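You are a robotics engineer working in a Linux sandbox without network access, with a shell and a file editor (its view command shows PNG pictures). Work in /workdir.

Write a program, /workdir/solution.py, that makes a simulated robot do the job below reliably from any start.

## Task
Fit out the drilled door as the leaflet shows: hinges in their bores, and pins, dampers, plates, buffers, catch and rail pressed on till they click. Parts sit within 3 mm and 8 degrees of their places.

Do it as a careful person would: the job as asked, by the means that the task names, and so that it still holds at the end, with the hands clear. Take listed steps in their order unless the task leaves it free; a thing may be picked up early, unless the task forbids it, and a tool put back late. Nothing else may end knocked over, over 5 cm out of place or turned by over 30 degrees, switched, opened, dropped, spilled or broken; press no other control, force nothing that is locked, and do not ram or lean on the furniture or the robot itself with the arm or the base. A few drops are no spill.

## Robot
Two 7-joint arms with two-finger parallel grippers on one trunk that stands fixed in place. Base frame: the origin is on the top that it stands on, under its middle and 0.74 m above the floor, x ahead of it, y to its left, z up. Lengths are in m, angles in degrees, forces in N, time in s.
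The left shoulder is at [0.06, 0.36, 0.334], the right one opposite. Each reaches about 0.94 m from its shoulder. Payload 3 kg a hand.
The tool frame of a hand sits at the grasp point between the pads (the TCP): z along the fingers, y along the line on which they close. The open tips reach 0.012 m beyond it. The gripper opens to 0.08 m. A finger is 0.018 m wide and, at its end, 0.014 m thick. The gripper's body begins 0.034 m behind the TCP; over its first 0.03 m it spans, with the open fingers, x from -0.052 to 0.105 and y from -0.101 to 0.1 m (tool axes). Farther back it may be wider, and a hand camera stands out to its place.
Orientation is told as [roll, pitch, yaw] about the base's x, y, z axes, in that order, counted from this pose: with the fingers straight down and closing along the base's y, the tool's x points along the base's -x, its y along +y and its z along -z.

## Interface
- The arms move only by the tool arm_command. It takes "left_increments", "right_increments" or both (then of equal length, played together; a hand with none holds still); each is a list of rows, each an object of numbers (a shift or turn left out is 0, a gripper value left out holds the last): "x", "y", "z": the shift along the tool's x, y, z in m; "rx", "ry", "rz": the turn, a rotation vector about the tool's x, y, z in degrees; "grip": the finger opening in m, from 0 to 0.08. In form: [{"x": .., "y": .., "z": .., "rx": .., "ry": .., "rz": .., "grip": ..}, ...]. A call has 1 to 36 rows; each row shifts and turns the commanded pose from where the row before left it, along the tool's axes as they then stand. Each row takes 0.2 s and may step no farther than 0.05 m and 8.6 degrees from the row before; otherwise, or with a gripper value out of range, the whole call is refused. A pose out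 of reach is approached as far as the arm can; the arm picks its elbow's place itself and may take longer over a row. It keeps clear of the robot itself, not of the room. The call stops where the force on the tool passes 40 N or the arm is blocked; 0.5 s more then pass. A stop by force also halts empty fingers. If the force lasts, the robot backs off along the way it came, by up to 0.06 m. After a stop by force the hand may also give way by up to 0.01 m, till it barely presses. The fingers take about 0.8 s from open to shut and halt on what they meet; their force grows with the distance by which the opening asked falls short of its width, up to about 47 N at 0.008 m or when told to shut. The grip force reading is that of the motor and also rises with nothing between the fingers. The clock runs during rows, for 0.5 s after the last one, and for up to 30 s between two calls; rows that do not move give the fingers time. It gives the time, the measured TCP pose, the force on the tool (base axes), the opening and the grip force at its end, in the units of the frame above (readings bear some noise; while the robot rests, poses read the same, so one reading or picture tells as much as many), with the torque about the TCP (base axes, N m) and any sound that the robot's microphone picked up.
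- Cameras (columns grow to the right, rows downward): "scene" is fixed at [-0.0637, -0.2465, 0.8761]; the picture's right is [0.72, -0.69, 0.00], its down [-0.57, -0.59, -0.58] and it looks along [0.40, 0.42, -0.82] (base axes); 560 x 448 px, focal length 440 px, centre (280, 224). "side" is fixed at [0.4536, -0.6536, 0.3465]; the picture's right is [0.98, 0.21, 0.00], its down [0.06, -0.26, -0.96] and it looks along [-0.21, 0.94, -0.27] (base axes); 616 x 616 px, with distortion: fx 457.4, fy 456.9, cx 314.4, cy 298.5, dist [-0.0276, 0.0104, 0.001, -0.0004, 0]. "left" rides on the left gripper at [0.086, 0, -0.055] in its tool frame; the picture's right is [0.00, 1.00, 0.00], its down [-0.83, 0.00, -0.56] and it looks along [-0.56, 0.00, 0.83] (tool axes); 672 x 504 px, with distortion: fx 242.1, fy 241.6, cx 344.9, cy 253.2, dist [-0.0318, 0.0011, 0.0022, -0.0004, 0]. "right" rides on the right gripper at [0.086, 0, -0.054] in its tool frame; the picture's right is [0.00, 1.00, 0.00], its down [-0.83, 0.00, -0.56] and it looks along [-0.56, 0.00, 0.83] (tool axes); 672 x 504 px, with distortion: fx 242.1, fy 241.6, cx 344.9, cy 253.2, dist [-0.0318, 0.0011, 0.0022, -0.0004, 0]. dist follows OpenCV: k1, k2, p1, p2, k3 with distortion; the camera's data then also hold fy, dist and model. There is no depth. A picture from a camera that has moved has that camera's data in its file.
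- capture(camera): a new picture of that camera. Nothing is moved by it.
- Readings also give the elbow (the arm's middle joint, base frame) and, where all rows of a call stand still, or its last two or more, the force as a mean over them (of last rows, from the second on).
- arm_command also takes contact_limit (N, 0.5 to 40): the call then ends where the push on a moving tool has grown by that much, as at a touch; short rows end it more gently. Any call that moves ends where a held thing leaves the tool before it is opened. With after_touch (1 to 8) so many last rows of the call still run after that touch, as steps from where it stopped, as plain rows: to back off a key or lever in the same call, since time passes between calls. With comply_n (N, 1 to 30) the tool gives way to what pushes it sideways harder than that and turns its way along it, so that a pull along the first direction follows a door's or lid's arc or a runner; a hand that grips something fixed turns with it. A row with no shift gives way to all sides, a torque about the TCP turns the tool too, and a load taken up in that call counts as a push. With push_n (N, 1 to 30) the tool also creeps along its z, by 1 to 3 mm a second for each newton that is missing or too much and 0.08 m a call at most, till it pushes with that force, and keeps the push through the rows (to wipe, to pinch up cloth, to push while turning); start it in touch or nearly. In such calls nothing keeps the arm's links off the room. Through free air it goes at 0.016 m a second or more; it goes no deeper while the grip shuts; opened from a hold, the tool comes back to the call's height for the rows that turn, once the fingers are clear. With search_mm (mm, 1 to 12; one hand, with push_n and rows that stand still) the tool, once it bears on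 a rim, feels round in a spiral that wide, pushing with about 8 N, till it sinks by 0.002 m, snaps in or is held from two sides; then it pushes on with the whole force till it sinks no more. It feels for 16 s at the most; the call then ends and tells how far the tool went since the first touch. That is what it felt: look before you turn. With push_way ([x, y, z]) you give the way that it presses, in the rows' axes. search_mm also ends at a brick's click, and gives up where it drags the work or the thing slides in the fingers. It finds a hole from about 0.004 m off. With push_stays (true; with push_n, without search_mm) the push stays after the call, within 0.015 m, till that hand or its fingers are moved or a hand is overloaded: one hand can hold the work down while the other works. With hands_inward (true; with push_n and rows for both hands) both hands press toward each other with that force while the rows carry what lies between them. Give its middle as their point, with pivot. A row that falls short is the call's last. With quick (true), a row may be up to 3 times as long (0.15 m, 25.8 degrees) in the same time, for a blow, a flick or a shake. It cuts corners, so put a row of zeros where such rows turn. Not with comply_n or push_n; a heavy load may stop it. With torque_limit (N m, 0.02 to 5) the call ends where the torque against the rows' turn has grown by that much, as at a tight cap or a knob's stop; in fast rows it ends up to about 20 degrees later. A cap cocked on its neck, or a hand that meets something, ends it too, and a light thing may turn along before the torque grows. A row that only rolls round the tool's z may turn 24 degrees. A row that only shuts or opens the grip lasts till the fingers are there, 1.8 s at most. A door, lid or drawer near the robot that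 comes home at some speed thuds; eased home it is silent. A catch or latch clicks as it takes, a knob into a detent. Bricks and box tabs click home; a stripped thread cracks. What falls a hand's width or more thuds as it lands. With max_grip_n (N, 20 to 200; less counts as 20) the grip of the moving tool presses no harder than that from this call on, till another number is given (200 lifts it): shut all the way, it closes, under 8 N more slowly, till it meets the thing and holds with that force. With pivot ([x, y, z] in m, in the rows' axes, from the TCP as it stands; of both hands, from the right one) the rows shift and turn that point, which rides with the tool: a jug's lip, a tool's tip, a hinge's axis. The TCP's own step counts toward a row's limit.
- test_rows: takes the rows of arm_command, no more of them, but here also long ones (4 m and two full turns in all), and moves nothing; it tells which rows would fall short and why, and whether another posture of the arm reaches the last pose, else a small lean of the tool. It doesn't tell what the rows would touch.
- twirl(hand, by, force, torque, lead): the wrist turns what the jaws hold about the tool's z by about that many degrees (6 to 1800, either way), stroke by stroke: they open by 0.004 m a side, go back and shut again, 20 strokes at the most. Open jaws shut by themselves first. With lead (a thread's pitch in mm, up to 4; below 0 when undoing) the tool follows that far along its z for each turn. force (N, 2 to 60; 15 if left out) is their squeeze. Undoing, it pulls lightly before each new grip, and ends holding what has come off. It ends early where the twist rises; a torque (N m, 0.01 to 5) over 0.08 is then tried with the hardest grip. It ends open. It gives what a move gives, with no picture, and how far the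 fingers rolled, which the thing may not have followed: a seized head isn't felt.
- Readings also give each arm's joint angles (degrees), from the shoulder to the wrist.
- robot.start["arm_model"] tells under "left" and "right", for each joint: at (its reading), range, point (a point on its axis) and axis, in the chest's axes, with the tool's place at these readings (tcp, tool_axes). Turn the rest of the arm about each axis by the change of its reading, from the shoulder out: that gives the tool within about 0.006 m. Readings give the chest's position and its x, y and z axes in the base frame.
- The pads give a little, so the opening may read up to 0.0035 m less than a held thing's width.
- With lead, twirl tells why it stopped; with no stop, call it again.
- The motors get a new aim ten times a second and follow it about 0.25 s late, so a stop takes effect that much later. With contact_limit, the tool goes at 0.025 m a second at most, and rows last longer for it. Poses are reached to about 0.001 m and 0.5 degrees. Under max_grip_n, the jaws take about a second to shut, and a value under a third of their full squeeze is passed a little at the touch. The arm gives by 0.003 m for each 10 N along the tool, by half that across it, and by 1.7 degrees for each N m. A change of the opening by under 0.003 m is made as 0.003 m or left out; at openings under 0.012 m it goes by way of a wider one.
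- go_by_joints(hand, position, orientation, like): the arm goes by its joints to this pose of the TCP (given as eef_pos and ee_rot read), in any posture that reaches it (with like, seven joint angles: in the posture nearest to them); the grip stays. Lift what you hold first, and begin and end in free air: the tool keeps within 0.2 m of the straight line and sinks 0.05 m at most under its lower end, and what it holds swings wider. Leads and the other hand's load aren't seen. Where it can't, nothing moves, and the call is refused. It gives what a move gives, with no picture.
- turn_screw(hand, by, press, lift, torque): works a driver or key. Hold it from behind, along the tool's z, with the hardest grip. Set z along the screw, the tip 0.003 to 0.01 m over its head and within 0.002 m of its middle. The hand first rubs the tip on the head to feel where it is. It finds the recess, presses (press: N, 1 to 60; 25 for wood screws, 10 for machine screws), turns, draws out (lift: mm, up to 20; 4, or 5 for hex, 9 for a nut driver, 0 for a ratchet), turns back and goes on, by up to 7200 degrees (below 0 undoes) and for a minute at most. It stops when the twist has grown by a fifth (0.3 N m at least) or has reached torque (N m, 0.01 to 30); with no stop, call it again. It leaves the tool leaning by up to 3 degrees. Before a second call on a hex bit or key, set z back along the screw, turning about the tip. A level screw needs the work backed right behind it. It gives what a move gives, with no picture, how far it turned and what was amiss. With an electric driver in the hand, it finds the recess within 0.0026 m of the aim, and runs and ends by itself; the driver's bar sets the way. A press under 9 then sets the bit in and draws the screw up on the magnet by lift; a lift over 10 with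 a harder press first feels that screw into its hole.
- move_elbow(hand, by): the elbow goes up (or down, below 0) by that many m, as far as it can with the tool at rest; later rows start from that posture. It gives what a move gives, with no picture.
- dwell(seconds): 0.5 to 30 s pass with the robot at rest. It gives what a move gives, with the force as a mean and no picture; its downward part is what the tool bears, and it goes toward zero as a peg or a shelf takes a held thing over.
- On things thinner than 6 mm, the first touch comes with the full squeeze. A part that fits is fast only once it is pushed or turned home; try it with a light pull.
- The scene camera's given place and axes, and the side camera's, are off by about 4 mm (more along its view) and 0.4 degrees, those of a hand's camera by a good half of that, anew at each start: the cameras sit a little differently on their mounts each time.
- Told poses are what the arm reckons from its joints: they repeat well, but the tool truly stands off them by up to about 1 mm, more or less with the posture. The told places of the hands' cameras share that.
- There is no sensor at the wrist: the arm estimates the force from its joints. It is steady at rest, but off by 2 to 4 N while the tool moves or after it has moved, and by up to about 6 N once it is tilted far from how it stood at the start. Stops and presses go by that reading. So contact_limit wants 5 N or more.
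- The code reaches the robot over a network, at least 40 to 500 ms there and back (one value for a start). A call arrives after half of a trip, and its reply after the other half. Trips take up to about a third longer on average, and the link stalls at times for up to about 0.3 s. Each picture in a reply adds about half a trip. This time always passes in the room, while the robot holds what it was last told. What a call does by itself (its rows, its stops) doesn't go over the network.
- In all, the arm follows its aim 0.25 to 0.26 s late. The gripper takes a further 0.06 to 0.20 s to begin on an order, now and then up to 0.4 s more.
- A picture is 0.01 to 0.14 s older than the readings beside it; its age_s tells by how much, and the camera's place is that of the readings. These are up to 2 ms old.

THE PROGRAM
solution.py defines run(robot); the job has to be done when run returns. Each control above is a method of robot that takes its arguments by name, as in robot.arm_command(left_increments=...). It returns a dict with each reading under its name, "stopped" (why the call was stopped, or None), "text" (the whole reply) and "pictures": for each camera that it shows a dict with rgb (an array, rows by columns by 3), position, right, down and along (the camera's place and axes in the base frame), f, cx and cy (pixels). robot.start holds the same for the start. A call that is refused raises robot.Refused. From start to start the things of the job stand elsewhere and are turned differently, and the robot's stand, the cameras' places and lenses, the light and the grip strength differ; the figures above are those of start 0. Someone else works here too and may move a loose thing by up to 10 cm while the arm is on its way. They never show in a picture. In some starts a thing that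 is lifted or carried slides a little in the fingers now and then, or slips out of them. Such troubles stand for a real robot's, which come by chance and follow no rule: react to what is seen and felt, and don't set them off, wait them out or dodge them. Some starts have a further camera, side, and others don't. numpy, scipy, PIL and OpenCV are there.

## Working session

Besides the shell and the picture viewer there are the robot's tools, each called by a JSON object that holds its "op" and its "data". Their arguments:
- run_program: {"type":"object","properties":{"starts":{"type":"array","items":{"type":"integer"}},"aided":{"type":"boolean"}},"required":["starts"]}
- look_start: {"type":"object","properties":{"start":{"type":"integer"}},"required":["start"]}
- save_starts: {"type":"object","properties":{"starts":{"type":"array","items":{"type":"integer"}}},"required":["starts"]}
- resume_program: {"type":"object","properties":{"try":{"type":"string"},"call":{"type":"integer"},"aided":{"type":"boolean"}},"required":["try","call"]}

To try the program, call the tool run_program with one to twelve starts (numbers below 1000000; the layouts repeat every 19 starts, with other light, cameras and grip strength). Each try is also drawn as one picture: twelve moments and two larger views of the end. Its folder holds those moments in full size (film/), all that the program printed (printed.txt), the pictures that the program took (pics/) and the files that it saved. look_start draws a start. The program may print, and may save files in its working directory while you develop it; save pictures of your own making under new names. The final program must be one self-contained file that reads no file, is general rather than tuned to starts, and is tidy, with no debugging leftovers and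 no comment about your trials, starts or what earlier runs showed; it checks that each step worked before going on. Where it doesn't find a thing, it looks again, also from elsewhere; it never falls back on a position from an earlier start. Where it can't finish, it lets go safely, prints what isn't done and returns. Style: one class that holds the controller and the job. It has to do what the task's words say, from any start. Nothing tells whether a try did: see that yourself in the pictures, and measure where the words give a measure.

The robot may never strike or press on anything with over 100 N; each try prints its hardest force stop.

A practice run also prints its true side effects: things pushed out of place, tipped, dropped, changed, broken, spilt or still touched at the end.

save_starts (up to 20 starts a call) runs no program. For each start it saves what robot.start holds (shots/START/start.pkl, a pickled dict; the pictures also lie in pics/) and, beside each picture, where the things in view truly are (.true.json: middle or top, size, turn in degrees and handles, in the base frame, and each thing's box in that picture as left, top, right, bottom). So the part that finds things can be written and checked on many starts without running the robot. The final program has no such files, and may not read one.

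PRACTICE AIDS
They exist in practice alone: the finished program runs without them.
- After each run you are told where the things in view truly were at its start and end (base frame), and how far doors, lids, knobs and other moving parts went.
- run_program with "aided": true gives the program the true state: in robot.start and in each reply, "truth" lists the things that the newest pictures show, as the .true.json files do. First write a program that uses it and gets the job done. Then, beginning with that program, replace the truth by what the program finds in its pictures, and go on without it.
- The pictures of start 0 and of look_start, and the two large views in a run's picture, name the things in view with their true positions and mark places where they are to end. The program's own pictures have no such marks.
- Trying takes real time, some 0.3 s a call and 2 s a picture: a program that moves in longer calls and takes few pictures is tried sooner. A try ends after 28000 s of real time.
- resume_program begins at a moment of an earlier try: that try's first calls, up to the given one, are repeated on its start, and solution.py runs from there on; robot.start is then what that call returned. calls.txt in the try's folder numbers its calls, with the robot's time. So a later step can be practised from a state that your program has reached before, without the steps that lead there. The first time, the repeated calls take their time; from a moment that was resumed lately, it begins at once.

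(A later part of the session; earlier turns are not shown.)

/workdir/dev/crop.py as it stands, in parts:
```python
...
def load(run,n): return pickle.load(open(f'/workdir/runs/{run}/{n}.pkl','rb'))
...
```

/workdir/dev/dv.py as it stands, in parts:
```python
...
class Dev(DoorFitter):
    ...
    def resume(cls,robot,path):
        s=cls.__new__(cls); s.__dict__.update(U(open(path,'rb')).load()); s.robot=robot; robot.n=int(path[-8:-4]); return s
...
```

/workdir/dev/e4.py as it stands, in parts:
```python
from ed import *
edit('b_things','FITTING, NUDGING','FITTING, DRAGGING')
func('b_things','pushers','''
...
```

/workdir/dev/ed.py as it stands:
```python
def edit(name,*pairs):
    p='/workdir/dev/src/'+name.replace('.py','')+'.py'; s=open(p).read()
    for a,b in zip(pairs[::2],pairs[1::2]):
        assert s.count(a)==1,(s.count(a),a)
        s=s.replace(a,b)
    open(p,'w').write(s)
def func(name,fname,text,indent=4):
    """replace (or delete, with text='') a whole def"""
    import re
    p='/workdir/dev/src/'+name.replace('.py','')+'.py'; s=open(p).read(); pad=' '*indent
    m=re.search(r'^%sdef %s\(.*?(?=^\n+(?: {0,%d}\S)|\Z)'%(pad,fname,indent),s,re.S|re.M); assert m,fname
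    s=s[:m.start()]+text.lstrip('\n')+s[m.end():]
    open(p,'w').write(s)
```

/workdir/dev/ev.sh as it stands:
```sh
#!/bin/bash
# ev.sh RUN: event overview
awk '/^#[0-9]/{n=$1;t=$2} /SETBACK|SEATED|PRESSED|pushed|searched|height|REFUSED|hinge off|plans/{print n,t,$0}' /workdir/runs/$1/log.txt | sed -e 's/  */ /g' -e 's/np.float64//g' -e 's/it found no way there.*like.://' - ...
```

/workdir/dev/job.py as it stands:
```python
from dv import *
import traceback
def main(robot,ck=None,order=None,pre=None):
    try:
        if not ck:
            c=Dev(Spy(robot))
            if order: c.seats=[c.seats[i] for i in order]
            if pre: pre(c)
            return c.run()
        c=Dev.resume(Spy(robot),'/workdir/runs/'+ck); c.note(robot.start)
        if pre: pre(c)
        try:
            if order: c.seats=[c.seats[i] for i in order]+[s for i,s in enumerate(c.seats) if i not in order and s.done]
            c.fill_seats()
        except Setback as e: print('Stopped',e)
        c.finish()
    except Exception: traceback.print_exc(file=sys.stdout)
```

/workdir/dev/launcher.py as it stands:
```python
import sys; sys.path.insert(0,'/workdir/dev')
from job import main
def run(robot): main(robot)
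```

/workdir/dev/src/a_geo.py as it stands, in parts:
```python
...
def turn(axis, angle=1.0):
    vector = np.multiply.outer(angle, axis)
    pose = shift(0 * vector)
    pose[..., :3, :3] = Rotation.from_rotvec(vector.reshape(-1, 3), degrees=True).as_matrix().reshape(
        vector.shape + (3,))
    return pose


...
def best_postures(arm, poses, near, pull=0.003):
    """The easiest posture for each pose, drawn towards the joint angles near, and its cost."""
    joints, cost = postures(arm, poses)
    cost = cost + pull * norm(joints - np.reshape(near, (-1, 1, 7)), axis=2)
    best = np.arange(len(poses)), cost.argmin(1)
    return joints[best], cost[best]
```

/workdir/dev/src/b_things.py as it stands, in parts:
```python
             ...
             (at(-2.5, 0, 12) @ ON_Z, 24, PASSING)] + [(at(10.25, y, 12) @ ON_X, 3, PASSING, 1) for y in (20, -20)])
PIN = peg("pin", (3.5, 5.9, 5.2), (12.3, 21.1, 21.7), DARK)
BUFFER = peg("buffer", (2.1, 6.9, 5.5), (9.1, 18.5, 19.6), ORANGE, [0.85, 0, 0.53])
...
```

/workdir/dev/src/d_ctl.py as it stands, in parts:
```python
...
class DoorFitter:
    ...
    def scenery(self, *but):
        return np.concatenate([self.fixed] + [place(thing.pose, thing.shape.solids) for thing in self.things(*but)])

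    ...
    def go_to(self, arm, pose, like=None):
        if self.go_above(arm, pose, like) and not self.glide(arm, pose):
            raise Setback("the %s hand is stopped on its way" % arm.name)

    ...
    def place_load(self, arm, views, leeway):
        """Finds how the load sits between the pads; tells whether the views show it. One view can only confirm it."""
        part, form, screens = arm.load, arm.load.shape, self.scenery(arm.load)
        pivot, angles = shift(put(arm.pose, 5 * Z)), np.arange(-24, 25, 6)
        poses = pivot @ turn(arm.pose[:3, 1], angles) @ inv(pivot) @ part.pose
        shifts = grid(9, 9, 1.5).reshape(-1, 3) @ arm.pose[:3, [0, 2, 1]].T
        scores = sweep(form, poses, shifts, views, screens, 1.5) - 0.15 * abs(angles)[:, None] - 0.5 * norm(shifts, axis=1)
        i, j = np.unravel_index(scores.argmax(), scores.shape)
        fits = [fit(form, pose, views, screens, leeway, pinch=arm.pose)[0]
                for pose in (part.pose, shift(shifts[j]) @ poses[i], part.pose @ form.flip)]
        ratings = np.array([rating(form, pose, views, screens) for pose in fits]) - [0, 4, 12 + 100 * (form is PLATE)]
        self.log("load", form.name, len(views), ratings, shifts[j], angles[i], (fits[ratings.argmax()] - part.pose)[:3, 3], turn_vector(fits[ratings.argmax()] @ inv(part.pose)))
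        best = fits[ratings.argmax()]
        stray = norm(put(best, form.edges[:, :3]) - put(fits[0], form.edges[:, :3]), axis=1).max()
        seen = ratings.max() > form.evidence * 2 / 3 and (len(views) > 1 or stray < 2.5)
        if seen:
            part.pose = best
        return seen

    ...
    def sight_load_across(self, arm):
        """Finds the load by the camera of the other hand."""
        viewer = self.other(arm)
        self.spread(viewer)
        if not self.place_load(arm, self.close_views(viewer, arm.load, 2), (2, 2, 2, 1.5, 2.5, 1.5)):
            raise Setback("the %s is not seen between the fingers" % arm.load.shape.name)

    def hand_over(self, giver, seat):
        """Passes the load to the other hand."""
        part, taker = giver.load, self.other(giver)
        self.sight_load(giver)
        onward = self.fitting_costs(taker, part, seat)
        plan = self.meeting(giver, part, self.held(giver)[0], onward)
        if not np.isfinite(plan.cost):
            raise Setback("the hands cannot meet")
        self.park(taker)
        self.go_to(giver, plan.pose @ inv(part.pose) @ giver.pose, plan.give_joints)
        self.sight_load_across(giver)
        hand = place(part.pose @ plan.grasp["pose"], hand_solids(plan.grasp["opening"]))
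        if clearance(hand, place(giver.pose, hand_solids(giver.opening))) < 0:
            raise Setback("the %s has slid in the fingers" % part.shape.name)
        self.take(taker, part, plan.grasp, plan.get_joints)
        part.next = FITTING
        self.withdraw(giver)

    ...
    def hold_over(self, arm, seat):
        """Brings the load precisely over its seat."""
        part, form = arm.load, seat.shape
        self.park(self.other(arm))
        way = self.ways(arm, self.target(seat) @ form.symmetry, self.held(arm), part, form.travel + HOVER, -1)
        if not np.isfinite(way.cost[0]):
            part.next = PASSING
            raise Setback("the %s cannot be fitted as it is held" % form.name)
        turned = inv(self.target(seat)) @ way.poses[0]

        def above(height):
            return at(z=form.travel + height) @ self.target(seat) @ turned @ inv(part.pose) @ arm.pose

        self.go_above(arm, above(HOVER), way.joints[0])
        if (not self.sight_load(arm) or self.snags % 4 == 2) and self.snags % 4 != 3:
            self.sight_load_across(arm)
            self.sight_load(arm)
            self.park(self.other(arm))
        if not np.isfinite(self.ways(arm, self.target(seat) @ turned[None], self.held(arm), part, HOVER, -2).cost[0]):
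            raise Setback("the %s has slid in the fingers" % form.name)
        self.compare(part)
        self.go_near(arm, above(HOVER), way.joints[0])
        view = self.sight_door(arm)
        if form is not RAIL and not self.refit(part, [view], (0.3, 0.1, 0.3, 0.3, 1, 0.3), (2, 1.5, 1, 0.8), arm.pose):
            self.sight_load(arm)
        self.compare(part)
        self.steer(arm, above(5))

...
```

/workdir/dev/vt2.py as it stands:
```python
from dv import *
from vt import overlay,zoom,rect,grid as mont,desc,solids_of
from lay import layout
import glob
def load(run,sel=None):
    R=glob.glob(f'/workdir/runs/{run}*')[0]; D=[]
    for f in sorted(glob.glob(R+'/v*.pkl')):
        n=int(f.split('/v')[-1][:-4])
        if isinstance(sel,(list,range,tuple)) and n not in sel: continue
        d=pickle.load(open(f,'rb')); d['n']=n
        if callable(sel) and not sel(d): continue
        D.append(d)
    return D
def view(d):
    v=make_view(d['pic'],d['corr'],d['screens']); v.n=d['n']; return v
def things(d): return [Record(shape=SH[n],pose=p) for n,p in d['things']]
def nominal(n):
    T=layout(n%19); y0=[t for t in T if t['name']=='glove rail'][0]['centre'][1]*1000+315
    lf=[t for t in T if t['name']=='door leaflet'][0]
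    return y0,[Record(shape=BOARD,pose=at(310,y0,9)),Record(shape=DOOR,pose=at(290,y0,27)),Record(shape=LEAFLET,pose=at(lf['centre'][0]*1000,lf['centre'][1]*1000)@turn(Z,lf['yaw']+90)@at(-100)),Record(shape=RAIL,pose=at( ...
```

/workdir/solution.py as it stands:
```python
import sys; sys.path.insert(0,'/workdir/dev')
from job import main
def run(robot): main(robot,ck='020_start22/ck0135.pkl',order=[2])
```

```bash
cd /workdir/dev; cp -r src src_023; python3 - <<'E'
from ed import *
edit('b_things','''PIN = peg("pin"''','''HELD_PLATE = Record(**{**vars(PLATE), "spots": ()})
PIN = peg("pin"''')
edit('d_ctl','''        part, form, screens = arm.load, arm.load.shape, self.scenery(arm.load)
        pivot, angles''','''        part, screens = arm.load, self.scenery(arm.load)
        form = HELD_PLATE if part.shape is PLATE else part.shape
        pivot, angles''',
'''[0, 4, 12 + 100 * (form is PLATE)]''','''[0, 4, 12 + 100 * (form is HELD_PLATE)]''',
'''    def hand_over(self, giver, seat):''','''    def hold_out(self, arm):
        """Holds the load out toward the other hand, where nothing hides it."""
        poses = at(330, 50 * arm.side, 170) @ turn(X, -45 * arm.side) @ turn(Z, self.random.uniform(-180, 180, 6)) @ DOWN
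        joints, cost = best_postures(arm, poses, arm.joints)
        self.go_to(arm, poses[cost.argmin()], joints[cost.argmin()])

    def hand_over(self, giver, seat):''',
'''self.snags % 4 != 3:
            self.sight_load_across(arm)
''','''self.snags % 4 != 3:
            if self.snags:
                self.hold_out(arm)
            self.sight_load_across(arm)
''')
E
cat > x5.py <<'E'
from dv import *
class R: n=0
c=Dev.resume(R(),'/workdir/runs/020_start29/ck0710.pkl')
for arm in c.arms:
    poses = at(330, 50 * arm.side, 170) @ turn(X, -45 * arm.side) @ turn(Z, np.arange(-180,180,30)) @ DOWN
    j,cost=best_postures(arm,poses,arm.parked); print(poses[0,:3,2],cost)
E
python3 x5.py; cat fake.py | head -50; cat pt.py
```

```text
[-0.  -0.7 -0.7] [3.5 3.5 2.5 2.3 2.2 2.2 2.2 2.1 2.1 2.2 2.2 2.9]
[-0.   0.7 -0.7] [3.6 2.9 2.2 2.2 2.1 2.1 2.2 2.2 2.2 2.3 2.5 3.5]
"""kinematic stand-in for dry runs"""
from devkit import *
from d_ctl import *
class Fake:
    class Refused(Exception): pass
    def __init__(s,n):
        s.start=pickle.load(open(f'/workdir/shots/{n}/start.pkl','rb')); s.start['truth']=json.load(open(f'/workdir/shots/{n}/pics/000_scene.true.json'))['things']
        s.r=dict(s.start); s.r['text']=''; s.c=DoorFitter(s); s.arm={a.name:a for a in s.c.arms}
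    def set(s,h,q):
        T=arm_frames(s.arm[h],q)[-1]; s.r[h+'_joint angles']=list(q); s.r[h+'_eef_pos']=list(T[:3,3]/1000); s.r[h+'_ee_rot']=list(Rotation.from_matrix((T@DOWN)[:3,:3]).as_euler('xyz',degrees=True)); s.c.note(s.r); return dict(s.r)
    def go_by_joints(s,hand,position,orientation,like): return s.set(hand,np.array(like))
    def arm_command(s,**kw):
        h='left' if 'left_increments' in kw else 'right'; a=s.arm[h]; T=a.pose
        for w in kw[h+'_increments']:
            T=T@shift([w.get(k,0)*1000 for k in 'xyz'])@turn([w.get('r'+k,0) for k in 'xyz'])
            if 'grip' in w: s.r[h+'_finger_gap']=w['grip']
        return s.set(h,best_postures(a,T[None],a.joints,.1)[0][0])
    def capture(s,camera):
        p=dict(s.start['pictures'][camera]); C=s.arm[camera].pose@CAMERA; p.update(position=C[:3,3]/1000,right=C[:3,0],down=C[:3,1],along=C[:3,2]); return dict(pictures={camera:p})
"""offline planner test on true layouts"""
from vt2 import *
from fake import Fake
def truepose(t,rng):
    f=NAMES[t['name']]; c=np.array(t['centre'])*1000
    if t['tilt']<5: T=turn(Z,t['yaw']+90)
    elif t['tilt']>170: T=turn(X,180)
    elif f.shaft: T=turn(Z,t['yaw'])@turn(Y,90)
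    elif t['tilt']>80:
        down={'hinge':[1,0,.035],'damper':[Y,X,-Y][rng.integers(3)] if c[2]%9>1.5 and c[2]%9<2.5 else X,'plate':X}[f.name]
        T=np.eye(4); T[:3,:3]=Rotation.align_vectors([-Z],[down])[0].as_matrix(); T=turn(Z,t['yaw'])@T
    else: T=turn(X,t['tilt']*(-1 if c[1]>400 else 1))@turn(Z,t['yaw']+90)
    return shift(c)@T@shift(-f.middle)
def setup(n):
    fk=Fake(n); c=Dev(Spy(fk)); c.save=False; fk.c.arms=c.arms; fk.arm={a.name:a for a in c.arms}; c.log=lambda *a,**k:0
    y0,W=nominal(n); c.board,c.door,c.leaflet=W[:3]; c.add_part(RAIL,W[3].pose,0); rng=np.random.default_rng(n)
    for t in layout(n):
        if t['name'] in NAMES and t['name']!='glove rail': c.add_part(NAMES[t['name']],truepose(t,rng),50)
    c.unknown=ceiling(88)
    return c
if __name__=='__main__':
  for n in map(int,sys.argv[1:]):
    c=setup(n); print('==',n)
    for st in [c.seats]:
        for seat in st:
            L=[p for p in c.parts if p.shape is seat.shape and not p.seat]
            if not L: continue
            p=L[0]; t0=time.time(); out=[]; c.log=lambda *a,**k:out.append(a)
            try: pl=c.plan(p,seat); r='%s %s %.1f tilt %.0f w%.1f'%(pl.arm.name,'MPFD'[pl.use],pl.cost,tilt(p.pose@pl.grasp['pose']),pl.grasp['width'])
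            except Setback as e: r=str(e)
            print('%-7s %s t%3.0f  %-32s %.0fs '%(p.shape.name,centre(p).round(),180-tilt(p.pose),r,time.time()-t0),' '.join('%s%s%.0f'%x for x in out[0][2]),flush=True)
            p.seat=seat; seat.part=p; p.pose=c.target(seat)
```

```bash
cd /workdir; cp dev/launcher.py solution.py
cd dev; timeout 500 python3 pt.py 3 2>&1 | cut -c1-170
```

```text
== 3
hinge   [305. 364.  35.] t  0  left F 4.7 tilt 0 w16.0          0s  lF5 lM19 rF6 rM21
hinge   [325. 145.  44.] t  0  right F 2.0 tilt 15 w16.0        0s  lF2 lM18 rF2 rM18
pin     [ 352. -313.   15.] t 90  left P 13.3 tilt 0 w7.0          2s  lM20 lP14 lP14 lP14 lP13 rM21 rP15 rP15
pin     [ 321. -378.   15.] t 90  right M 23.6 tilt 11 w14.5       1s  lM24 rM24
pin     [ 207. -381.   15.] t 90  right P 23.2 tilt 0 w7.0         2s  rM31 rP24 rP23
pin     [ 333. -345.   24.] t  0  left F 6.7 tilt 15 w11.8         0s  lF7 lM20 rF7 rM20
damper  [503. 346.  11.] t  0  left F 2.6 tilt 0 w21.5          0s  lF3 lM18 rF6 rM20
damper  [411. 218.  20.] t  0  left F 3.2 tilt 0 w21.5          0s  lF3 lM18 rF4 rM18
plate   [236. 140.  21.] t  0  right F 2.4 tilt 0 w21.5         0s  lF4 lM19 rF2 rM18
plate   [221. 245.  21.] t  0  right F 3.6 tilt 15 w21.5        0s  lF6 lM20 rF4 rM19
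buffer  [ 487. -368.    7.] t 90  right P 11.8 tilt 0 w4.2         1s  rM20 rP12 rP12
buffer  [ 289. -518.   10.] t180  right P 13.7 tilt 30 w4.2        1s  rM20 rP14 rP14
catch   [ 367. -494.   11.] t  0  right F 5.8 tilt 15 w17.7        0s  rF6 rM18
rail    [ 310. -420.   39.] t  0  right F 4.1 tilt 30 w12.0        0s  lM23 rF4 rM19
```

{"op": "run_program", "data": {"starts": [33,34,35,36,38,39,40,41,42,60,61,79], "aided": true}}

```text
start 33: the program ran to its end; ended at 2623 s after 1347 calls; force stops 0; side effects: none; picture: runs/024_start33/film.png
truly, at the start (base frame, m): cup hinge middle [0.298, 0.512, 0.016], turned 60.0 degrees; cup hinge middle [0.34, 0.35, 0.044], turned -116.0 degrees; hinge damper middle [0.287, 0.423, 0.02], turned 66.0 degrees; cross plate middle [0.236, 0.34, 0.021], turned -90.0 degrees; hinge damper middle [0.274, 0.487, 0.016], turned -157.0 degrees; cross plate middle [0.461, 0.378, 0.021], turned -87.0 degrees; locking pin middle [0.273, -0.174, 0.015], turned -9.0 degrees; locking pin middle [0.302, -0.174, 0.015], turned 150.0 degrees; locking pin middle [0.24, -0.184, 0.015], turned 126.0 degrees; locking pin middle [0.33, -0.17, 0.015], turned 93.0 degrees; door buffer middle [0.443, -0.118, 0.016], turned -154.0 degrees; door buffer middle [0.343, -0.262, 0.016], turned -171.0 degrees; catch button middle [0.2, -0.281, 0.02], turned 34.0 degrees; glove rail middle [0.31, -0.22, 0.04], turned 0.0 degrees; door leaflet middle [0.573, 0.072, 0.133], turned -88.0 degrees
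truly, at the end (base frame, m): cup hinge middle [0.378, -0.009, 0.05], turned -90.0 degrees; cup hinge middle [0.378, 0.201, 0.05], turned -90.0 degrees; hinge damper middle [0.381, 0.201, 0.048], turned -90.0 degrees; cross plate middle [0.389, 0.201, 0.071], turned -90.0 degrees; hinge damper middle [0.381, -0.009, 0.048], turned -90.0 degrees; cross plate middle [0.389, -0.009, 0.071], turned -91.0 degrees; locking pin middle [0.372, -0.033, 0.028], turned 60.0 degrees; locking pin middle [0.372, 0.015, 0.028], turned 152.0 degrees; locking pin middle [0.371, 0.225, 0.028], turned -100.0 degrees; locking pin middle [0.372, 0.177, 0.028], turned -7.0 degrees; door buffer middle [0.2, 0.25, 0.028], turned 55.0 degrees; door buffer middle [0.201, -0.06, 0.028], turned 137.0 degrees; catch button middle [0.202, 0.095, 0.026], turned -86.0 degrees; glove rail middle [0.265, 0.095, 0.042], turned -90.0 degrees; chopstick middle [0.176, -0.67, 0.002], turned -90.0 degrees; chopstick middle [0.16, -0.67, 0.002], turned -90.0 degrees
The door is fitted out.

start 34: the program ran to its end; ended at 1936 s after 1091 calls; force stops 5, the hardest at 42 N; side effects: none; picture: runs/024_start34/film.png
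truly, at the start (base frame, m): cup hinge middle [0.385, 0.535, 0.035], turned -35.0 degrees; cup hinge middle [0.325, 0.345, 0.044], turned -90.0 degrees; hinge damper middle [0.149, 0.449, 0.018], turned -48.0 degrees; cross plate middle [0.222, 0.383, 0.021], turned 121.0 degrees; hinge damper middle [0.505, 0.361, 0.011], turned 107.0 degrees; cross plate middle [0.245, 0.476, 0.021], turned -137.0 degrees; locking pin middle [0.224, -0.172, 0.015], turned 127.0 degrees; locking pin middle [0.292, -0.174, 0.015], turned 170.0 degrees; locking pin middle [0.287, -0.145, 0.024], turned -90.0 degrees; locking pin middle [0.343, -0.19, 0.015], turned 101.0 degrees; door buffer middle [0.508, -0.152, 0.007], turned 42.0 degrees; door buffer middle [0.425, -0.042, 0.016], turned 124.0 degrees; catch button middle [0.261, -0.278, 0.02], turned -55.0 degrees; glove rail middle [0.31, -0.22, 0.04], turned 0.0 degrees; door leaflet middle [0.583, 0.097, 0.133], turned -90.0 degrees; drilled door middle [0.29, 0.095, 0.018], turned -90.0 degrees
truly, at the end (base frame, m): cup hinge middle [0.378, -0.008, 0.05], turned -90.0 degrees; cup hinge middle [0.379, 0.201, 0.05], turned -90.0 degrees; hinge damper middle [0.381, -0.008, 0.048], turned -89.0 degrees; cross plate middle [0.389, -0.008, 0.071], turned -90.0 degrees; hinge damper middle [0.381, 0.201, 0.048], turned -90.0 degrees; cross plate middle [0.39, 0.201, 0.071], turned -90.0 degrees; locking pin middle [0.372, 0.226, 0.028], turned -64.0 degrees; locking pin middle [0.372, 0.016, 0.028], turned -36.0 degrees; locking pin middle [0.372, 0.178, 0.028], turned 0.0 degrees; locking pin middle [0.372, -0.032, 0.028], turned 113.0 degrees; door buffer middle [0.201, -0.059, 0.028], turned -107.0 degrees; door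 buffer middle [0.2, 0.251, 0.028], turned 70.0 degrees; catch button middle [0.203, 0.096, 0.026], turned 96.0 degrees; glove rail middle [0.266, 0.097, 0.042], turned -90.0 degrees; chopstick middle [0.176, -0.67, 0.002], turned -90.0 degrees; chopstick middle [0.16, -0.67, 0.002], turned -90.0 degrees
The door is fitted out.

start 35: the program ran to its end; ended at 2261 s after 949 calls; force stops 0; side effects: none; picture: runs/024_start35/film.png
truly, at the start (base frame, m): cup hinge middle [0.528, 0.485, 0.016], turned -74.0 degrees; cup hinge middle [0.325, 0.345, 0.044], turned -90.0 degrees; hinge damper middle [0.402, 0.337, 0.02], turned -108.0 degrees; cross plate middle [0.236, 0.34, 0.021], turned -90.0 degrees; hinge damper middle [0.203, 0.464, 0.02], turned -97.0 degrees; cross plate middle [0.264, 0.449, 0.021], turned 127.0 degrees; locking pin middle [0.195, -0.145, 0.024], turned -90.0 degrees; locking pin middle [0.332, -0.118, 0.015], turned 6.0 degrees; locking pin middle [0.287, -0.145, 0.024], turned -90.0 degrees; locking pin middle [0.196, -0.184, 0.015], turned 36.0 degrees; door buffer middle [0.21, -0.311, 0.007], turned -51.0 degrees; door buffer middle [0.338, -0.28, 0.016], turned 127.0 degrees; catch button middle [0.127, -0.249, 0.011], turned 18.0 degrees; glove rail middle [0.31, -0.22, 0.04], turned 0.0 degrees; door leaflet middle [0.577, 0.106, 0.133], turned -92.0 degrees
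truly, at the end (base frame, m): cup hinge middle [0.393, 0.0, 0.045], turned -69.0 degrees; cup hinge middle [0.377, 0.2, 0.05], turned -89.0 degrees; hinge damper middle [0.402, 0.337, 0.02], turned -108.0 degrees; cross plate middle [0.236, 0.34, 0.021], turned -90.0 degrees; hinge damper middle [0.203, 0.464, 0.02], turned -97.0 degrees; cross plate middle [0.264, 0.449, 0.021], turned 127.0 degrees; locking pin middle [0.371, 0.176, 0.028], turned -16.0 degrees; locking pin middle [0.342, 0.087, 0.038], turned 24.0 degrees; locking pin middle [0.287, -0.145, 0.024], turned -90.0 degrees; locking pin middle [0.371, 0.225, 0.028], turned -61.0 degrees; door buffer middle [0.21, -0.311, 0.007], turned -51.0 degrees; door buffer middle [0.34, -0.278, 0.016], turned 46.0 degrees; catch button middle [0.127, -0.249, 0.011], turned 18.0 degrees; glove rail middle [0.31, -0.22, 0.04], turned 0.0 degrees; chopstick middle [0.176, -0.67, 0.002], turned -90.0 degrees; chopstick middle [0.16, -0.67, 0.002], turned -90.0 degrees
Stopped: the hinge cannot be brought home
Not fitted: hinge, pin, pin, damper, damper, plate, plate, buffer, buffer, catch, rail

start 36: the program ran to its end; ended at 2792 s after 1467 calls; force stops 5, the hardest at 42 N; side effects: none; picture: runs/024_start36/film.png
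truly, at the start (base frame, m): cup hinge middle [0.52, 0.372, 0.035], turned -180.0 degrees; cup hinge middle [0.347, 0.378, 0.044], turned 91.0 degrees; hinge damper middle [0.298, 0.519, 0.011], turned -164.0 degrees; cross plate middle [0.236, 0.34, 0.021], turned -90.0 degrees; hinge damper middle [0.219, 0.501, 0.011], turned -151.0 degrees; cross plate middle [0.147, 0.486, 0.01], turned 32.0 degrees; locking pin middle [0.345, -0.109, 0.015], turned 117.0 degrees; locking pin middle [0.206, -0.178, 0.015], turned 38.0 degrees; locking pin middle [0.242, -0.18, 0.015], turned 105.0 degrees; locking pin middle [0.131, -0.189, 0.006], turned 32.0 degrees; door buffer middle [0.346, -0.314, 0.007], turned 165.0 degrees; door buffer middle [0.297, -0.318, 0.007], turned 31.0 degrees; catch button middle [0.231, -0.291, 0.011], turned -132.0 degrees; glove rail middle [0.31, -0.22, 0.04], turned 0.0 degrees; door leaflet middle [0.565, 0.095, 0.133], turned -90.0 degrees
truly, at the end (base frame, m): cup hinge middle [0.38, -0.009, 0.05], turned -90.0 degrees; cup hinge middle [0.38, 0.201, 0.05], turned -90.0 degrees; hinge damper middle [0.382, 0.201, 0.048], turned -90.0 degrees; cross plate middle [0.391, 0.201, 0.071], turned -90.0 degrees; hinge damper middle [0.382, -0.009, 0.048], turned -90.0 degrees; cross plate middle [0.391, -0.009, 0.071], turned 90.0 degrees; locking pin middle [0.374, 0.225, 0.028], turned -92.0 degrees; locking pin middle [0.373, -0.033, 0.028], turned 109.0 degrees; locking pin middle [0.373, 0.015, 0.028], turned 20.0 degrees; locking pin middle [0.374, 0.177, 0.028], turned -145.0 degrees; door buffer middle [0.346, -0.314, 0.007], turned 165.0 degrees; door buffer middle [0.297, -0.318, 0.007], turned 31.0 degrees; catch button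 middle [0.231, -0.291, 0.011], turned -132.0 degrees; glove rail middle [0.31, -0.22, 0.04], turned 0.0 degrees; chopstick middle [0.176, -0.67, 0.002], turned -90.0 degrees; chopstick middle [0.16, -0.67, 0.002], turned -90.0 degrees
Stopped: the plate cannot be brought home
Not fitted: plate, buffer, buffer, catch, rail

start 38: the program ran to its end; ended at 1721 s after 1041 calls; force stops 2, the hardest at 41 N; side effects: none; picture: runs/024_start38/film.png
truly, at the start (base frame, m): cup hinge middle [0.205, 0.635, 0.016], turned 27.0 degrees; cup hinge middle [0.325, 0.445, 0.044], turned -90.0 degrees; hinge damper middle [0.451, 0.583, 0.018], turned -39.0 degrees; cross plate middle [0.236, 0.44, 0.021], turned -90.0 degrees; hinge damper middle [0.433, 0.322, 0.02], turned 163.0 degrees; cross plate middle [0.13, 0.549, 0.01], turned 106.0 degrees; locking pin middle [0.231, -0.09, 0.015], turned 60.0 degrees; locking pin middle [0.34, -0.014, 0.015], turned 76.0 degrees; locking pin middle [0.287, -0.045, 0.024], turned -90.0 degrees; locking pin middle [0.295, -0.093, 0.015], turned 136.0 degrees; door buffer middle [0.307, -0.149, 0.016], turned 79.0 degrees; door buffer middle [0.492, -0.085, 0.007], turned -121.0 degrees; catch button middle [0.271, -0.171, 0.02], turned -100.0 degrees; glove rail middle [0.31, -0.12, 0.04], turned 0.0 degrees; door leaflet middle [0.565, 0.195, 0.133], turned -90.0 degrees; drilled door middle [0.29, 0.195, 0.018], turned -90.0 degrees
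truly, at the end (base frame, m): cup hinge middle [0.379, 0.091, 0.05], turned -90.0 degrees; cup hinge middle [0.379, 0.302, 0.05], turned -90.0 degrees; hinge damper middle [0.382, 0.091, 0.048], turned -90.0 degrees; cross plate middle [0.39, 0.091, 0.071], turned -90.0 degrees; hinge damper middle [0.381, 0.302, 0.048], turned -91.0 degrees; cross plate middle [0.39, 0.302, 0.071], turned -90.0 degrees; locking pin middle [0.373, 0.067, 0.028], turned -169.0 degrees; locking pin middle [0.372, 0.277, 0.029], turned 81.0 degrees; locking pin middle [0.373, 0.115, 0.028], turned -41.0 degrees; locking pin middle [0.372, 0.325, 0.029], turned -101.0 degrees; door buffer middle [0.201, 0.041, 0.028], turned 106.0 degrees; door buffer middle [0.2, 0.351, 0.028], turned 165.0 degrees; catch button middle [0.203, 0.196, 0.026], turned -130.0 degrees; glove rail middle [0.266, 0.196, 0.042], turned -90.0 degrees; chopstick middle [0.176, -0.57, 0.002], turned -90.0 degrees; chopstick middle [0.16, -0.57, 0.002], turned -90.0 degrees
The door is fitted out.

start 39: the program ran to its end; ended at 1626 s after 915 calls; force stops 0; side effects: none; picture: runs/024_start39/film.png
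truly, at the start (base frame, m): cup hinge middle [0.406, 0.508, 0.044], turned 116.0 degrees; cup hinge middle [0.325, 0.445, 0.044], turned -90.0 degrees; hinge damper middle [0.309, 0.544, 0.02], turned 105.0 degrees; cross plate middle [0.236, 0.44, 0.021], turned -90.0 degrees; hinge damper middle [0.378, 0.643, 0.011], turned 23.0 degrees; cross plate middle [0.115, 0.614, 0.012], turned 144.0 degrees; locking pin middle [0.195, -0.045, 0.024], turned -90.0 degrees; locking pin middle [0.204, -0.079, 0.015], turned 32.0 degrees; locking pin middle [0.262, -0.087, 0.015], turned 22.0 degrees; locking pin middle [0.321, -0.009, 0.015], turned 60.0 degrees; door buffer middle [0.438, 0.003, 0.016], turned 154.0 degrees; door buffer middle [0.256, -0.156, 0.016], turned 67.0 degrees; catch button middle [0.101, -0.179, 0.009], turned 95.0 degrees; glove rail middle [0.31, -0.12, 0.04], turned 0.0 degrees; door leaflet middle [0.579, 0.187, 0.133], turned -92.0 degrees; green kit board middle [0.31, 0.195, 0.013], turned -90.0 degrees
truly, at the end (base frame, m): cup hinge middle [0.379, 0.3, 0.05], turned -90.0 degrees; cup hinge middle [0.378, 0.09, 0.05], turned -90.0 degrees; hinge damper middle [0.381, 0.09, 0.048], turned -89.0 degrees; cross plate middle [0.39, 0.3, 0.071], turned -89.0 degrees; hinge damper middle [0.381, 0.3, 0.048], turned -90.0 degrees; cross plate middle [0.389, 0.09, 0.071], turned -90.0 degrees; locking pin middle [0.372, 0.114, 0.028], turned -45.0 degrees; locking pin middle [0.371, 0.066, 0.028], turned 29.0 degrees; locking pin middle [0.372, 0.276, 0.029], turned 81.0 degrees; locking pin middle [0.372, 0.324, 0.028], turned -101.0 degrees; door buffer middle [0.2, 0.35, 0.028], turned -138.0 degrees; door buffer middle [0.2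, 0.04, 0.028], turned 113.0 degrees; catch button middle [0.202, 0.195, 0.026], turned -46.0 degrees; glove rail middle [0.265, 0.195, 0.042], turned -90.0 degrees; chopstick middle [0.176, -0.57, 0.002], turned -90.0 degrees; chopstick middle [0.16, -0.57, 0.002], turned -90.0 degrees
The door is fitted out.

start 40: the program ran to its end; ended at 2137 s after 1027 calls; force stops 0; side effects: none; picture: runs/024_start40/film.png
truly, at the start (base frame, m): cup hinge middle [0.484, 0.429, 0.035], turned 140.0 degrees; cup hinge middle [0.358, 0.231, 0.044], turned 98.0 degrees; hinge damper middle [0.346, 0.449, 0.011], turned 136.0 degrees; cross plate middle [0.242, 0.279, 0.021], turned 21.0 degrees; hinge damper middle [0.359, 0.365, 0.02], turned -141.0 degrees; cross plate middle [0.46, 0.281, 0.021], turned 61.0 degrees; locking pin middle [0.315, -0.28, 0.015], turned -91.0 degrees; locking pin middle [0.331, -0.215, 0.015], turned -92.0 degrees; locking pin middle [0.206, -0.287, 0.015], turned 167.0 degrees; door buffer middle [0.438, -0.047, 0.016], turned -105.0 degrees; door buffer middle [0.421, -0.286, 0.016], turned 166.0 degrees; catch button middle [0.332, -0.397, 0.011], turned 89.0 degrees; glove rail middle [0.31, -0.32, 0.04], turned 0.0 degrees; door leaflet middle [0.571, -0.014, 0.133], turned -90.0 degrees; drilled door middle [0.29, -0.005, 0.018], turned -90.0 degrees; green kit board middle [0.31, -0.005, 0.013], turned -90.0 degrees
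truly, at the end (base frame, m): cup hinge middle [0.379, -0.11, 0.05], turned -90.0 degrees; cup hinge middle [0.377, 0.1, 0.05], turned -90.0 degrees; hinge damper middle [0.38, 0.1, 0.048], turned -90.0 degrees; cross plate middle [0.39, -0.11, 0.071], turned -90.0 degrees; hinge damper middle [0.381, -0.11, 0.048], turned -90.0 degrees; cross plate middle [0.388, 0.1, 0.071], turned -90.0 degrees; locking pin middle [0.372, -0.133, 0.029], turned 70.0 degrees; locking pin middle [0.371, 0.077, 0.028], turned 63.0 degrees; locking pin middle [0.371, 0.125, 0.028], turned -109.0 degrees; locking pin middle [0.372, -0.085, 0.029], turned -73.0 degrees; door buffer middle [0.199, 0.15, 0.028], turned 23.0 degrees; catch button middle [0.202, -0.005, 0.026], turned 44.0 degrees; glove rail middle [0.264, -0.135, 0.037], turned -138.0 degrees; chopstick middle [0.176, -0.77, 0.002], turned -90.0 degrees; chopstick middle [0.16, -0.77, 0.002], turned -90.0 degrees
Stopped: the rail cannot be brought home
Not fitted: rail

start 41: the program ran to its end; ended at 1737 s after 948 calls; force stops 5, the hardest at 42 N; side effects: none; picture: runs/024_start41/film.png
truly, at the start (base frame, m): cup hinge middle [0.305, 0.364, 0.035], turned 69.0 degrees; cup hinge middle [0.325, 0.145, 0.044], turned -90.0 degrees; hinge damper middle [0.503, 0.346, 0.011], turned -67.0 degrees; cross plate middle [0.236, 0.14, 0.021], turned -90.0 degrees; hinge damper middle [0.411, 0.218, 0.02], turned 32.0 degrees; cross plate middle [0.221, 0.245, 0.021], turned -166.0 degrees; locking pin middle [0.352, -0.313, 0.015], turned -83.0 degrees; locking pin middle [0.321, -0.378, 0.015], turned -115.0 degrees; locking pin middle [0.207, -0.381, 0.015], turned 157.0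 degrees; locking pin middle [0.333, -0.345, 0.024], turned -90.0 degrees; door buffer middle [0.487, -0.368, 0.007], turned -150.0 degrees; door buffer middle [0.289, -0.518, 0.01], turned 19.0 degrees; catch button middle [0.367, -0.494, 0.011], turned 9.0 degrees; glove rail middle [0.31, -0.42, 0.04], turned 0.0 degrees; door leaflet middle [0.581, -0.099, 0.133], turned -91.0 degrees; green kit board middle [0.31, -0.105, 0.013], turned -90.0 degrees
truly, at the end (base frame, m): cup hinge middle [0.38, -0.212, 0.05], turned -90.0 degrees; cup hinge middle [0.38, -0.002, 0.05], turned -90.0 degrees; hinge damper middle [0.383, -0.002, 0.048], turned -89.0 degrees; cross plate middle [0.391, -0.002, 0.071], turned -90.0 degrees; hinge damper middle [0.382, -0.212, 0.048], turned -90.0 degrees; cross plate middle [0.391, -0.212, 0.071], turned -91.0 degrees; locking pin middle [0.373, -0.026, 0.028], turned 37.0 degrees; locking pin middle [0.374, -0.236, 0.028], turned 74.0 degrees; locking pin middle [0.373, 0.022, 0.028], turned -104.0 degrees; locking pin middle [0.373, -0.188, 0.028], turned 0.0 degrees; door buffer middle [0.202, 0.048, 0.028], turned 133.0 degrees; door buffer middle [0.202, -0.262, 0.028], turned 177.0 degrees; catch button middle [0.204, -0.107, 0.026], turned 115.0 degrees; glove rail middle [0.267, -0.107, 0.042], turned 90.0 degrees
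The door is fitted out.

start 42: the program ran to its end; ended at 1552 s after 924 calls; force stops 0; side effects: none; picture: runs/024_start42/film.png
truly, at the start (base frame, m): cup hinge middle [0.43, 0.299, 0.044], turned -81.0 degrees; cup hinge middle [0.325, 0.295, 0.044], turned -90.0 degrees; hinge damper middle [0.44, 0.404, 0.02], turned -15.0 degrees; cross plate middle [0.25, 0.319, 0.021], turned -18.0 degrees; hinge damper middle [0.362, 0.48, 0.011], turned -127.0 degrees; cross plate middle [0.319, 0.426, 0.021], turned 159.0 degrees; locking pin middle [0.136, -0.248, 0.006], turned 93.0 degrees; locking pin middle [0.241, -0.195, 0.024], turned -90.0 degrees; locking pin middle [0.258, -0.229, 0.015], turned -118.0 degrees; locking pin middle [0.32, -0.242, 0.015], turned 14.0 degrees; door buffer middle [0.383, -0.299, 0.016], turned -136.0 degrees; door buffer middle [0.273, -0.319, 0.016], turned -29.0 degrees; catch button middle [0.218, -0.314, 0.02], turned 174.0 degrees; glove rail middle [0.31, -0.27, 0.04], turned 0.0 degrees; door leaflet middle [0.583, 0.071, 0.133], turned -91.0 degrees; green kit board middle [0.31, 0.045, 0.013], turned -90.0 degrees
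truly, at the end (base frame, m): cup hinge middle [0.38, 0.149, 0.05], turned -90.0 degrees; cup hinge middle [0.38, -0.061, 0.05], turned -91.0 degrees; hinge damper middle [0.382, -0.061, 0.048], turned -91.0 degrees; cross plate middle [0.39, 0.149, 0.071], turned -90.0 degrees; hinge damper middle [0.382, 0.149, 0.048], turned -90.0 degrees; cross plate middle [0.39, -0.061, 0.071], turned -91.0 degrees; locking pin middle [0.373, -0.085, 0.028], turned -4.0 degrees; locking pin middle [0.373, 0.173, 0.028], turned -74.0 degrees; locking pin middle [0.373, 0.125, 0.028], turned 47.0 degrees; locking pin middle [0.373, -0.037, 0.028], turned -108.0 degrees; door buffer middle [0.201, 0.199, 0.028], turned 12.0 degrees; door buffer middle [0.201, -0.111, 0.028], turned -26.0 degrees; catch button middle [0.203, 0.044, 0.026], turned 142.0 degrees; glove rail middle [0.266, 0.044, 0.042], turned -90.0 degrees; chopstick middle [0.176, -0.72, 0.002], turned -90.0 degrees; chopstick middle [0.16, -0.72, 0.002], turned -90.0 degrees
The door is fitted out.

start 60: the program ran to its end; ended at 1663 s after 967 calls; force stops 0; side effects: none; picture: runs/024_start60/film.png
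truly, at the start (base frame, m): cup hinge middle [0.305, 0.364, 0.035], turned 69.0 degrees; cup hinge middle [0.325, 0.145, 0.044], turned -90.0 degrees; hinge damper middle [0.503, 0.346, 0.011], turned -67.0 degrees; cross plate middle [0.236, 0.14, 0.021], turned -90.0 degrees; hinge damper middle [0.411, 0.218, 0.02], turned 32.0 degrees; cross plate middle [0.221, 0.245, 0.021], turned -166.0 degrees; locking pin middle [0.352, -0.313, 0.015], turned -83.0 degrees; locking pin middle [0.321, -0.378, 0.015], turned -115.0 degrees; locking pin middle [0.207, -0.381, 0.015], turned 157.0 degrees; locking pin middle [0.333, -0.345, 0.024], turned -90.0 degrees; door buffer middle [0.487, -0.368, 0.007], turned -150.0 degrees; door buffer middle [0.289, -0.518, 0.01], turned 19.0 degrees; catch button middle [0.367, -0.494, 0.011], turned 9.0 degrees; glove rail middle [0.31, -0.42, 0.04], turned 0.0 degrees; door leaflet middle [0.581, -0.099, 0.133], turned -91.0 degrees
truly, at the end (base frame, m): cup hinge middle [0.378, -0.21, 0.05], turned -90.0 degrees; cup hinge middle [0.379, 0.0, 0.05], turned -89.0 degrees; hinge damper middle [0.381, 0.0, 0.048], turned -89.0 degrees; cross plate middle [0.39, 0.0, 0.071], turned -88.0 degrees; hinge damper middle [0.381, -0.21, 0.048], turned -90.0 degrees; cross plate middle [0.389, -0.21, 0.071], turned -90.0 degrees; locking pin middle [0.372, -0.024, 0.028], turned 46.0 degrees; locking pin middle [0.372, -0.234, 0.028], turned 90.0 degrees; locking pin middle [0.372, 0.024, 0.028], turned -104.0 degrees; locking pin middle [0.372, -0.186, 0.028], turned -2.0 degrees; door buffer middle [0.201, 0.05, 0.028], turned 175.0 degrees; door buffer middle [0.201, -0.26, 0.028], turned -64.0 degrees; catch button middle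 [0.203, -0.105, 0.026], turned 115.0 degrees; glove rail middle [0.266, -0.105, 0.042], turned -90.0 degrees
The door is fitted out.

start 61: the program ran to its end; ended at 1504 s after 892 calls; force stops 0; side effects: none; picture: runs/024_start61/film.png
truly, at the start (base frame, m): cup hinge middle [0.43, 0.299, 0.044], turned -81.0 degrees; cup hinge middle [0.325, 0.295, 0.044], turned -90.0 degrees; hinge damper middle [0.44, 0.404, 0.02], turned -15.0 degrees; cross plate middle [0.25, 0.319, 0.021], turned -18.0 degrees; hinge damper middle [0.362, 0.48, 0.011], turned -127.0 degrees; cross plate middle [0.319, 0.426, 0.021], turned 159.0 degrees; locking pin middle [0.136, -0.248, 0.006], turned 93.0 degrees; locking pin middle [0.241, -0.195, 0.024], turned -90.0 degrees; locking pin middle [0.258, -0.229, 0.015], turned -118.0 degrees; locking pin middle [0.32, -0.242, 0.015], turned 14.0 degrees; door buffer middle [0.383, -0.299, 0.016], turned -136.0 degrees; door buffer middle [0.273, -0.319, 0.016], turned -29.0 degrees; catch button middle [0.218, -0.314, 0.02], turned 174.0 degrees; glove rail middle [0.31, -0.27, 0.04], turned 0.0 degrees; door leaflet middle [0.583, 0.071, 0.133], turned -91.0 degrees
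truly, at the end (base frame, m): cup hinge middle [0.376, 0.153, 0.05], turned -91.0 degrees; cup hinge middle [0.372, -0.056, 0.05], turned -90.0 degrees; hinge damper middle [0.375, -0.056, 0.048], turned -90.0 degrees; cross plate middle [0.384, -0.056, 0.071], turned -90.0 degrees; hinge damper middle [0.378, 0.153, 0.048], turned -91.0 degrees; cross plate middle [0.386, 0.153, 0.071], turned -91.0 degrees; locking pin middle [0.369, 0.178, 0.028], turned 133.0 degrees; locking pin middle [0.368, 0.13, 0.028], turned 59.0 degrees; locking pin middle [0.365, -0.032, 0.029], turned -85.0 degrees; locking pin middle [0.364, -0.08, 0.029], turned 79.0 degrees; door buffer middle [0.198, 0.207, 0.028], turned 7.0 degrees; door buffer middle [0.192, -0.103, 0.028], turned 32.0 degrees; catch button middle [0.197, 0.052, 0.026], turned 157.0 degrees; glove rail middle [0.26, 0.051, 0.042], turned -91.0 degrees; chopstick middle [0.176, -0.72, 0.002], turned -90.0 degrees; chopstick middle [0.16, -0.72, 0.002], turned -90.0 degrees
truly, parts that move: brown pizza box front wall turns from 90 (shut) to 0 (open) degrees: -0 at the start, -0 to -0 on the way, -0 at the end
The door is fitted out.

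start 79: the program ran to its end; ended at 1649 s after 884 calls; force stops 0; side effects: none; picture: runs/024_start79/film.png
truly, at the start (base frame, m): cup hinge middle [0.305, 0.364, 0.035], turned 69.0 degrees; cup hinge middle [0.325, 0.145, 0.044], turned -90.0 degrees; hinge damper middle [0.503, 0.346, 0.011], turned -67.0 degrees; cross plate middle [0.236, 0.14, 0.021], turned -90.0 degrees; hinge damper middle [0.411, 0.218, 0.02], turned 32.0 degrees; cross plate middle [0.221, 0.245, 0.021], turned -166.0 degrees; locking pin middle [0.352, -0.313, 0.015], turned -83.0 degrees; locking pin middle [0.321, -0.378, 0.015], turned -115.0 degrees; locking pin middle [0.207, -0.381, 0.015], turned 157.0 degrees; locking pin middle [0.333, -0.345, 0.024], turned -90.0 degrees; door buffer middle [0.487, -0.368, 0.007], turned -150.0 degrees; door buffer middle [0.289, -0.518, 0.01], turned 19.0 degrees; catch button middle [0.367, -0.494, 0.011], turned 9.0 degrees; glove rail middle [0.31, -0.42, 0.04], turned 0.0 degrees; door leaflet middle [0.581, -0.099, 0.133], turned -91.0 degrees; drilled door middle [0.29, -0.105, 0.018], turned -90.0 degrees
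truly, at the end (base frame, m): cup hinge middle [0.38, -0.21, 0.05], turned -90.0 degrees; cup hinge middle [0.379, 0.0, 0.05], turned -90.0 degrees; hinge damper middle [0.382, 0.0, 0.048], turned -90.0 degrees; cross plate middle [0.39, 0.0, 0.071], turned -90.0 degrees; hinge damper middle [0.382, -0.21, 0.048], turned -90.0 degrees; cross plate middle [0.391, -0.21, 0.071], turned -91.0 degrees; locking pin middle [0.373, -0.024, 0.028], turned 49.0 degrees; locking pin middle [0.373, -0.234, 0.028], turned 79.0 degrees; locking pin middle [0.373, 0.024, 0.028], turned -71.0 degrees; locking pin middle [0.373, -0.186, 0.029], turned -15.0 degrees; door buffer middle [0.201, -0.26, 0.028], turned -47.0 degrees; door buffer middle [0.201, 0.05, 0.028], turned 177.0 degrees; catch button middle [0.203, -0.105, 0.026], turned 115.0 degrees; glove rail middle [0.266, -0.105, 0.042], turned 90.0 degrees
The door is fitted out.
```

```bash
cd /workdir/dev; for r in /workdir/runs/024_*; do b=$(basename $r); echo $b $(grep -c SETBACK $r/log.txt) $(grep SETBACK $r/log.txt | sed 's/SETBACK//' | sort | uniq -c | tr '\n' ';' | sed 's/  */ /g'); done
```

```text
024_start33 13 4 no free way for the left arm; 1 no plate within reach; 2 the buffer has slipped away; 1 the buffer is not seen between the fingers; 1 the damper has slipped away; 1 the fingers do not close on the buffer; 1 the hands cannot meet; 1 the rail does not click; 1 the rail has slipped away;
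024_start34 11 3 no free way for the left arm; 1 no free way for the right arm; 1 the damper has been moved; 1 the damper is not where it was; 1 the pin does not click; 4 the rail does not click;
024_start35 18 1 no free way for the left arm; 14 no hinge within reach; 2 the hinge is not where it was; 1 the pin does not go in;
024_start36 21 1 no free way for the left arm; 14 no plate within reach; 1 the fingers do not close on the pin; 3 the pin does not click; 1 the plate does not click; 1 the plate is not where it was;
024_start38 9 2 no free way for the left arm; 1 no free way for the right arm; 1 no place to look from; 1 the buffer does not click; 1 the pin has been moved; 1 the pin is not where it was; 2 the plate has slipped away;
024_start39 4 3 no free way for the left arm; 1 no place to look from;
024_start40 23 1 no free way for the left arm; 16 no free way for the right arm; 1 no place to look from; 1 the damper has been moved; 1 the damper is not where it was; 1 the rail does not click; 1 the rail does not go in; 1 the rail is not seen between the fingers;
024_start41 6 1 the buffer has slipped away; 5 the rail does not click;
024_start42 2 1 the fingers do not close on the pin; 1 the pin has been moved;
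024_start60 8 2 no free way for the right arm; 1 the buffer has slipped away; 2 the rail does not go in; 1 the rail has slipped away; 2 the rail is not seen between the fingers;
024_start61 2 1 no free way for the left arm; 1 the plate is not seen between the fingers;
024_start79 3 1 no place to look from; 1 the rail does not click; 1 the rail is not where it was;
```

```bash
cd /workdir/dev; W=230 ./ev.sh 024_start35 | head -50
```

```text
 plan hinge; height 0.22 of 12; pushed 0.22 [0.7 0.4] 0;#100 t220 SEATED hinge True
 plan hinge;#140 t287 SETBACK no free way for the left arm
 height 11.0 of 12; searched 5.06 [3. 4.5]; pushed 1.74 [7.6 3.6] 0;#156 t331 SEATED hinge True
 plan pin; plan pin; height 6.86 of 12.3; pushed 0.51 [0.1 1.8] 1;#243 t492 SEATED pin True
 plan pin; height 8.62 of 12.3; pushed 0.92 [ 0.4 -0.3] 1;#277 t550 SEATED pin True
 plan pin; plan pin; height 16.43 of 12.3; searched 11.55 [ 0.5 -1.8]; pushed 11.55 [ 0.5 -1.8] 0;#369 t726 SETBACK the pin does not go in
#377 t738 hinge off by [-0.6 -1.7 0.8] [-3.4 0.7 30.1]
#393 t764 SETBACK the hinge is not where it was
#442 t870 SETBACK no hinge within reach
#482 t972 SETBACK no hinge within reach
#517 t1075 SETBACK no hinge within reach
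#553 t1183 SETBACK no hinge within reach
#591 t1288 SETBACK no hinge within reach
#630 t1385 SETBACK no hinge within reach
#665 t1481 SETBACK no hinge within reach
#701 t1579 SETBACK no hinge within reach
#741 t1686 SETBACK no hinge within reach
#780 t1787 SETBACK no hinge within reach
#815 t1879 SETBACK no hinge within reach
#853 t1985 SETBACK no hinge within reach
#893 t2094 SETBACK no hinge within reach
#900 t2121 SETBACK the hinge is not where it was
#946 t2234 SETBACK no hinge within reach
```

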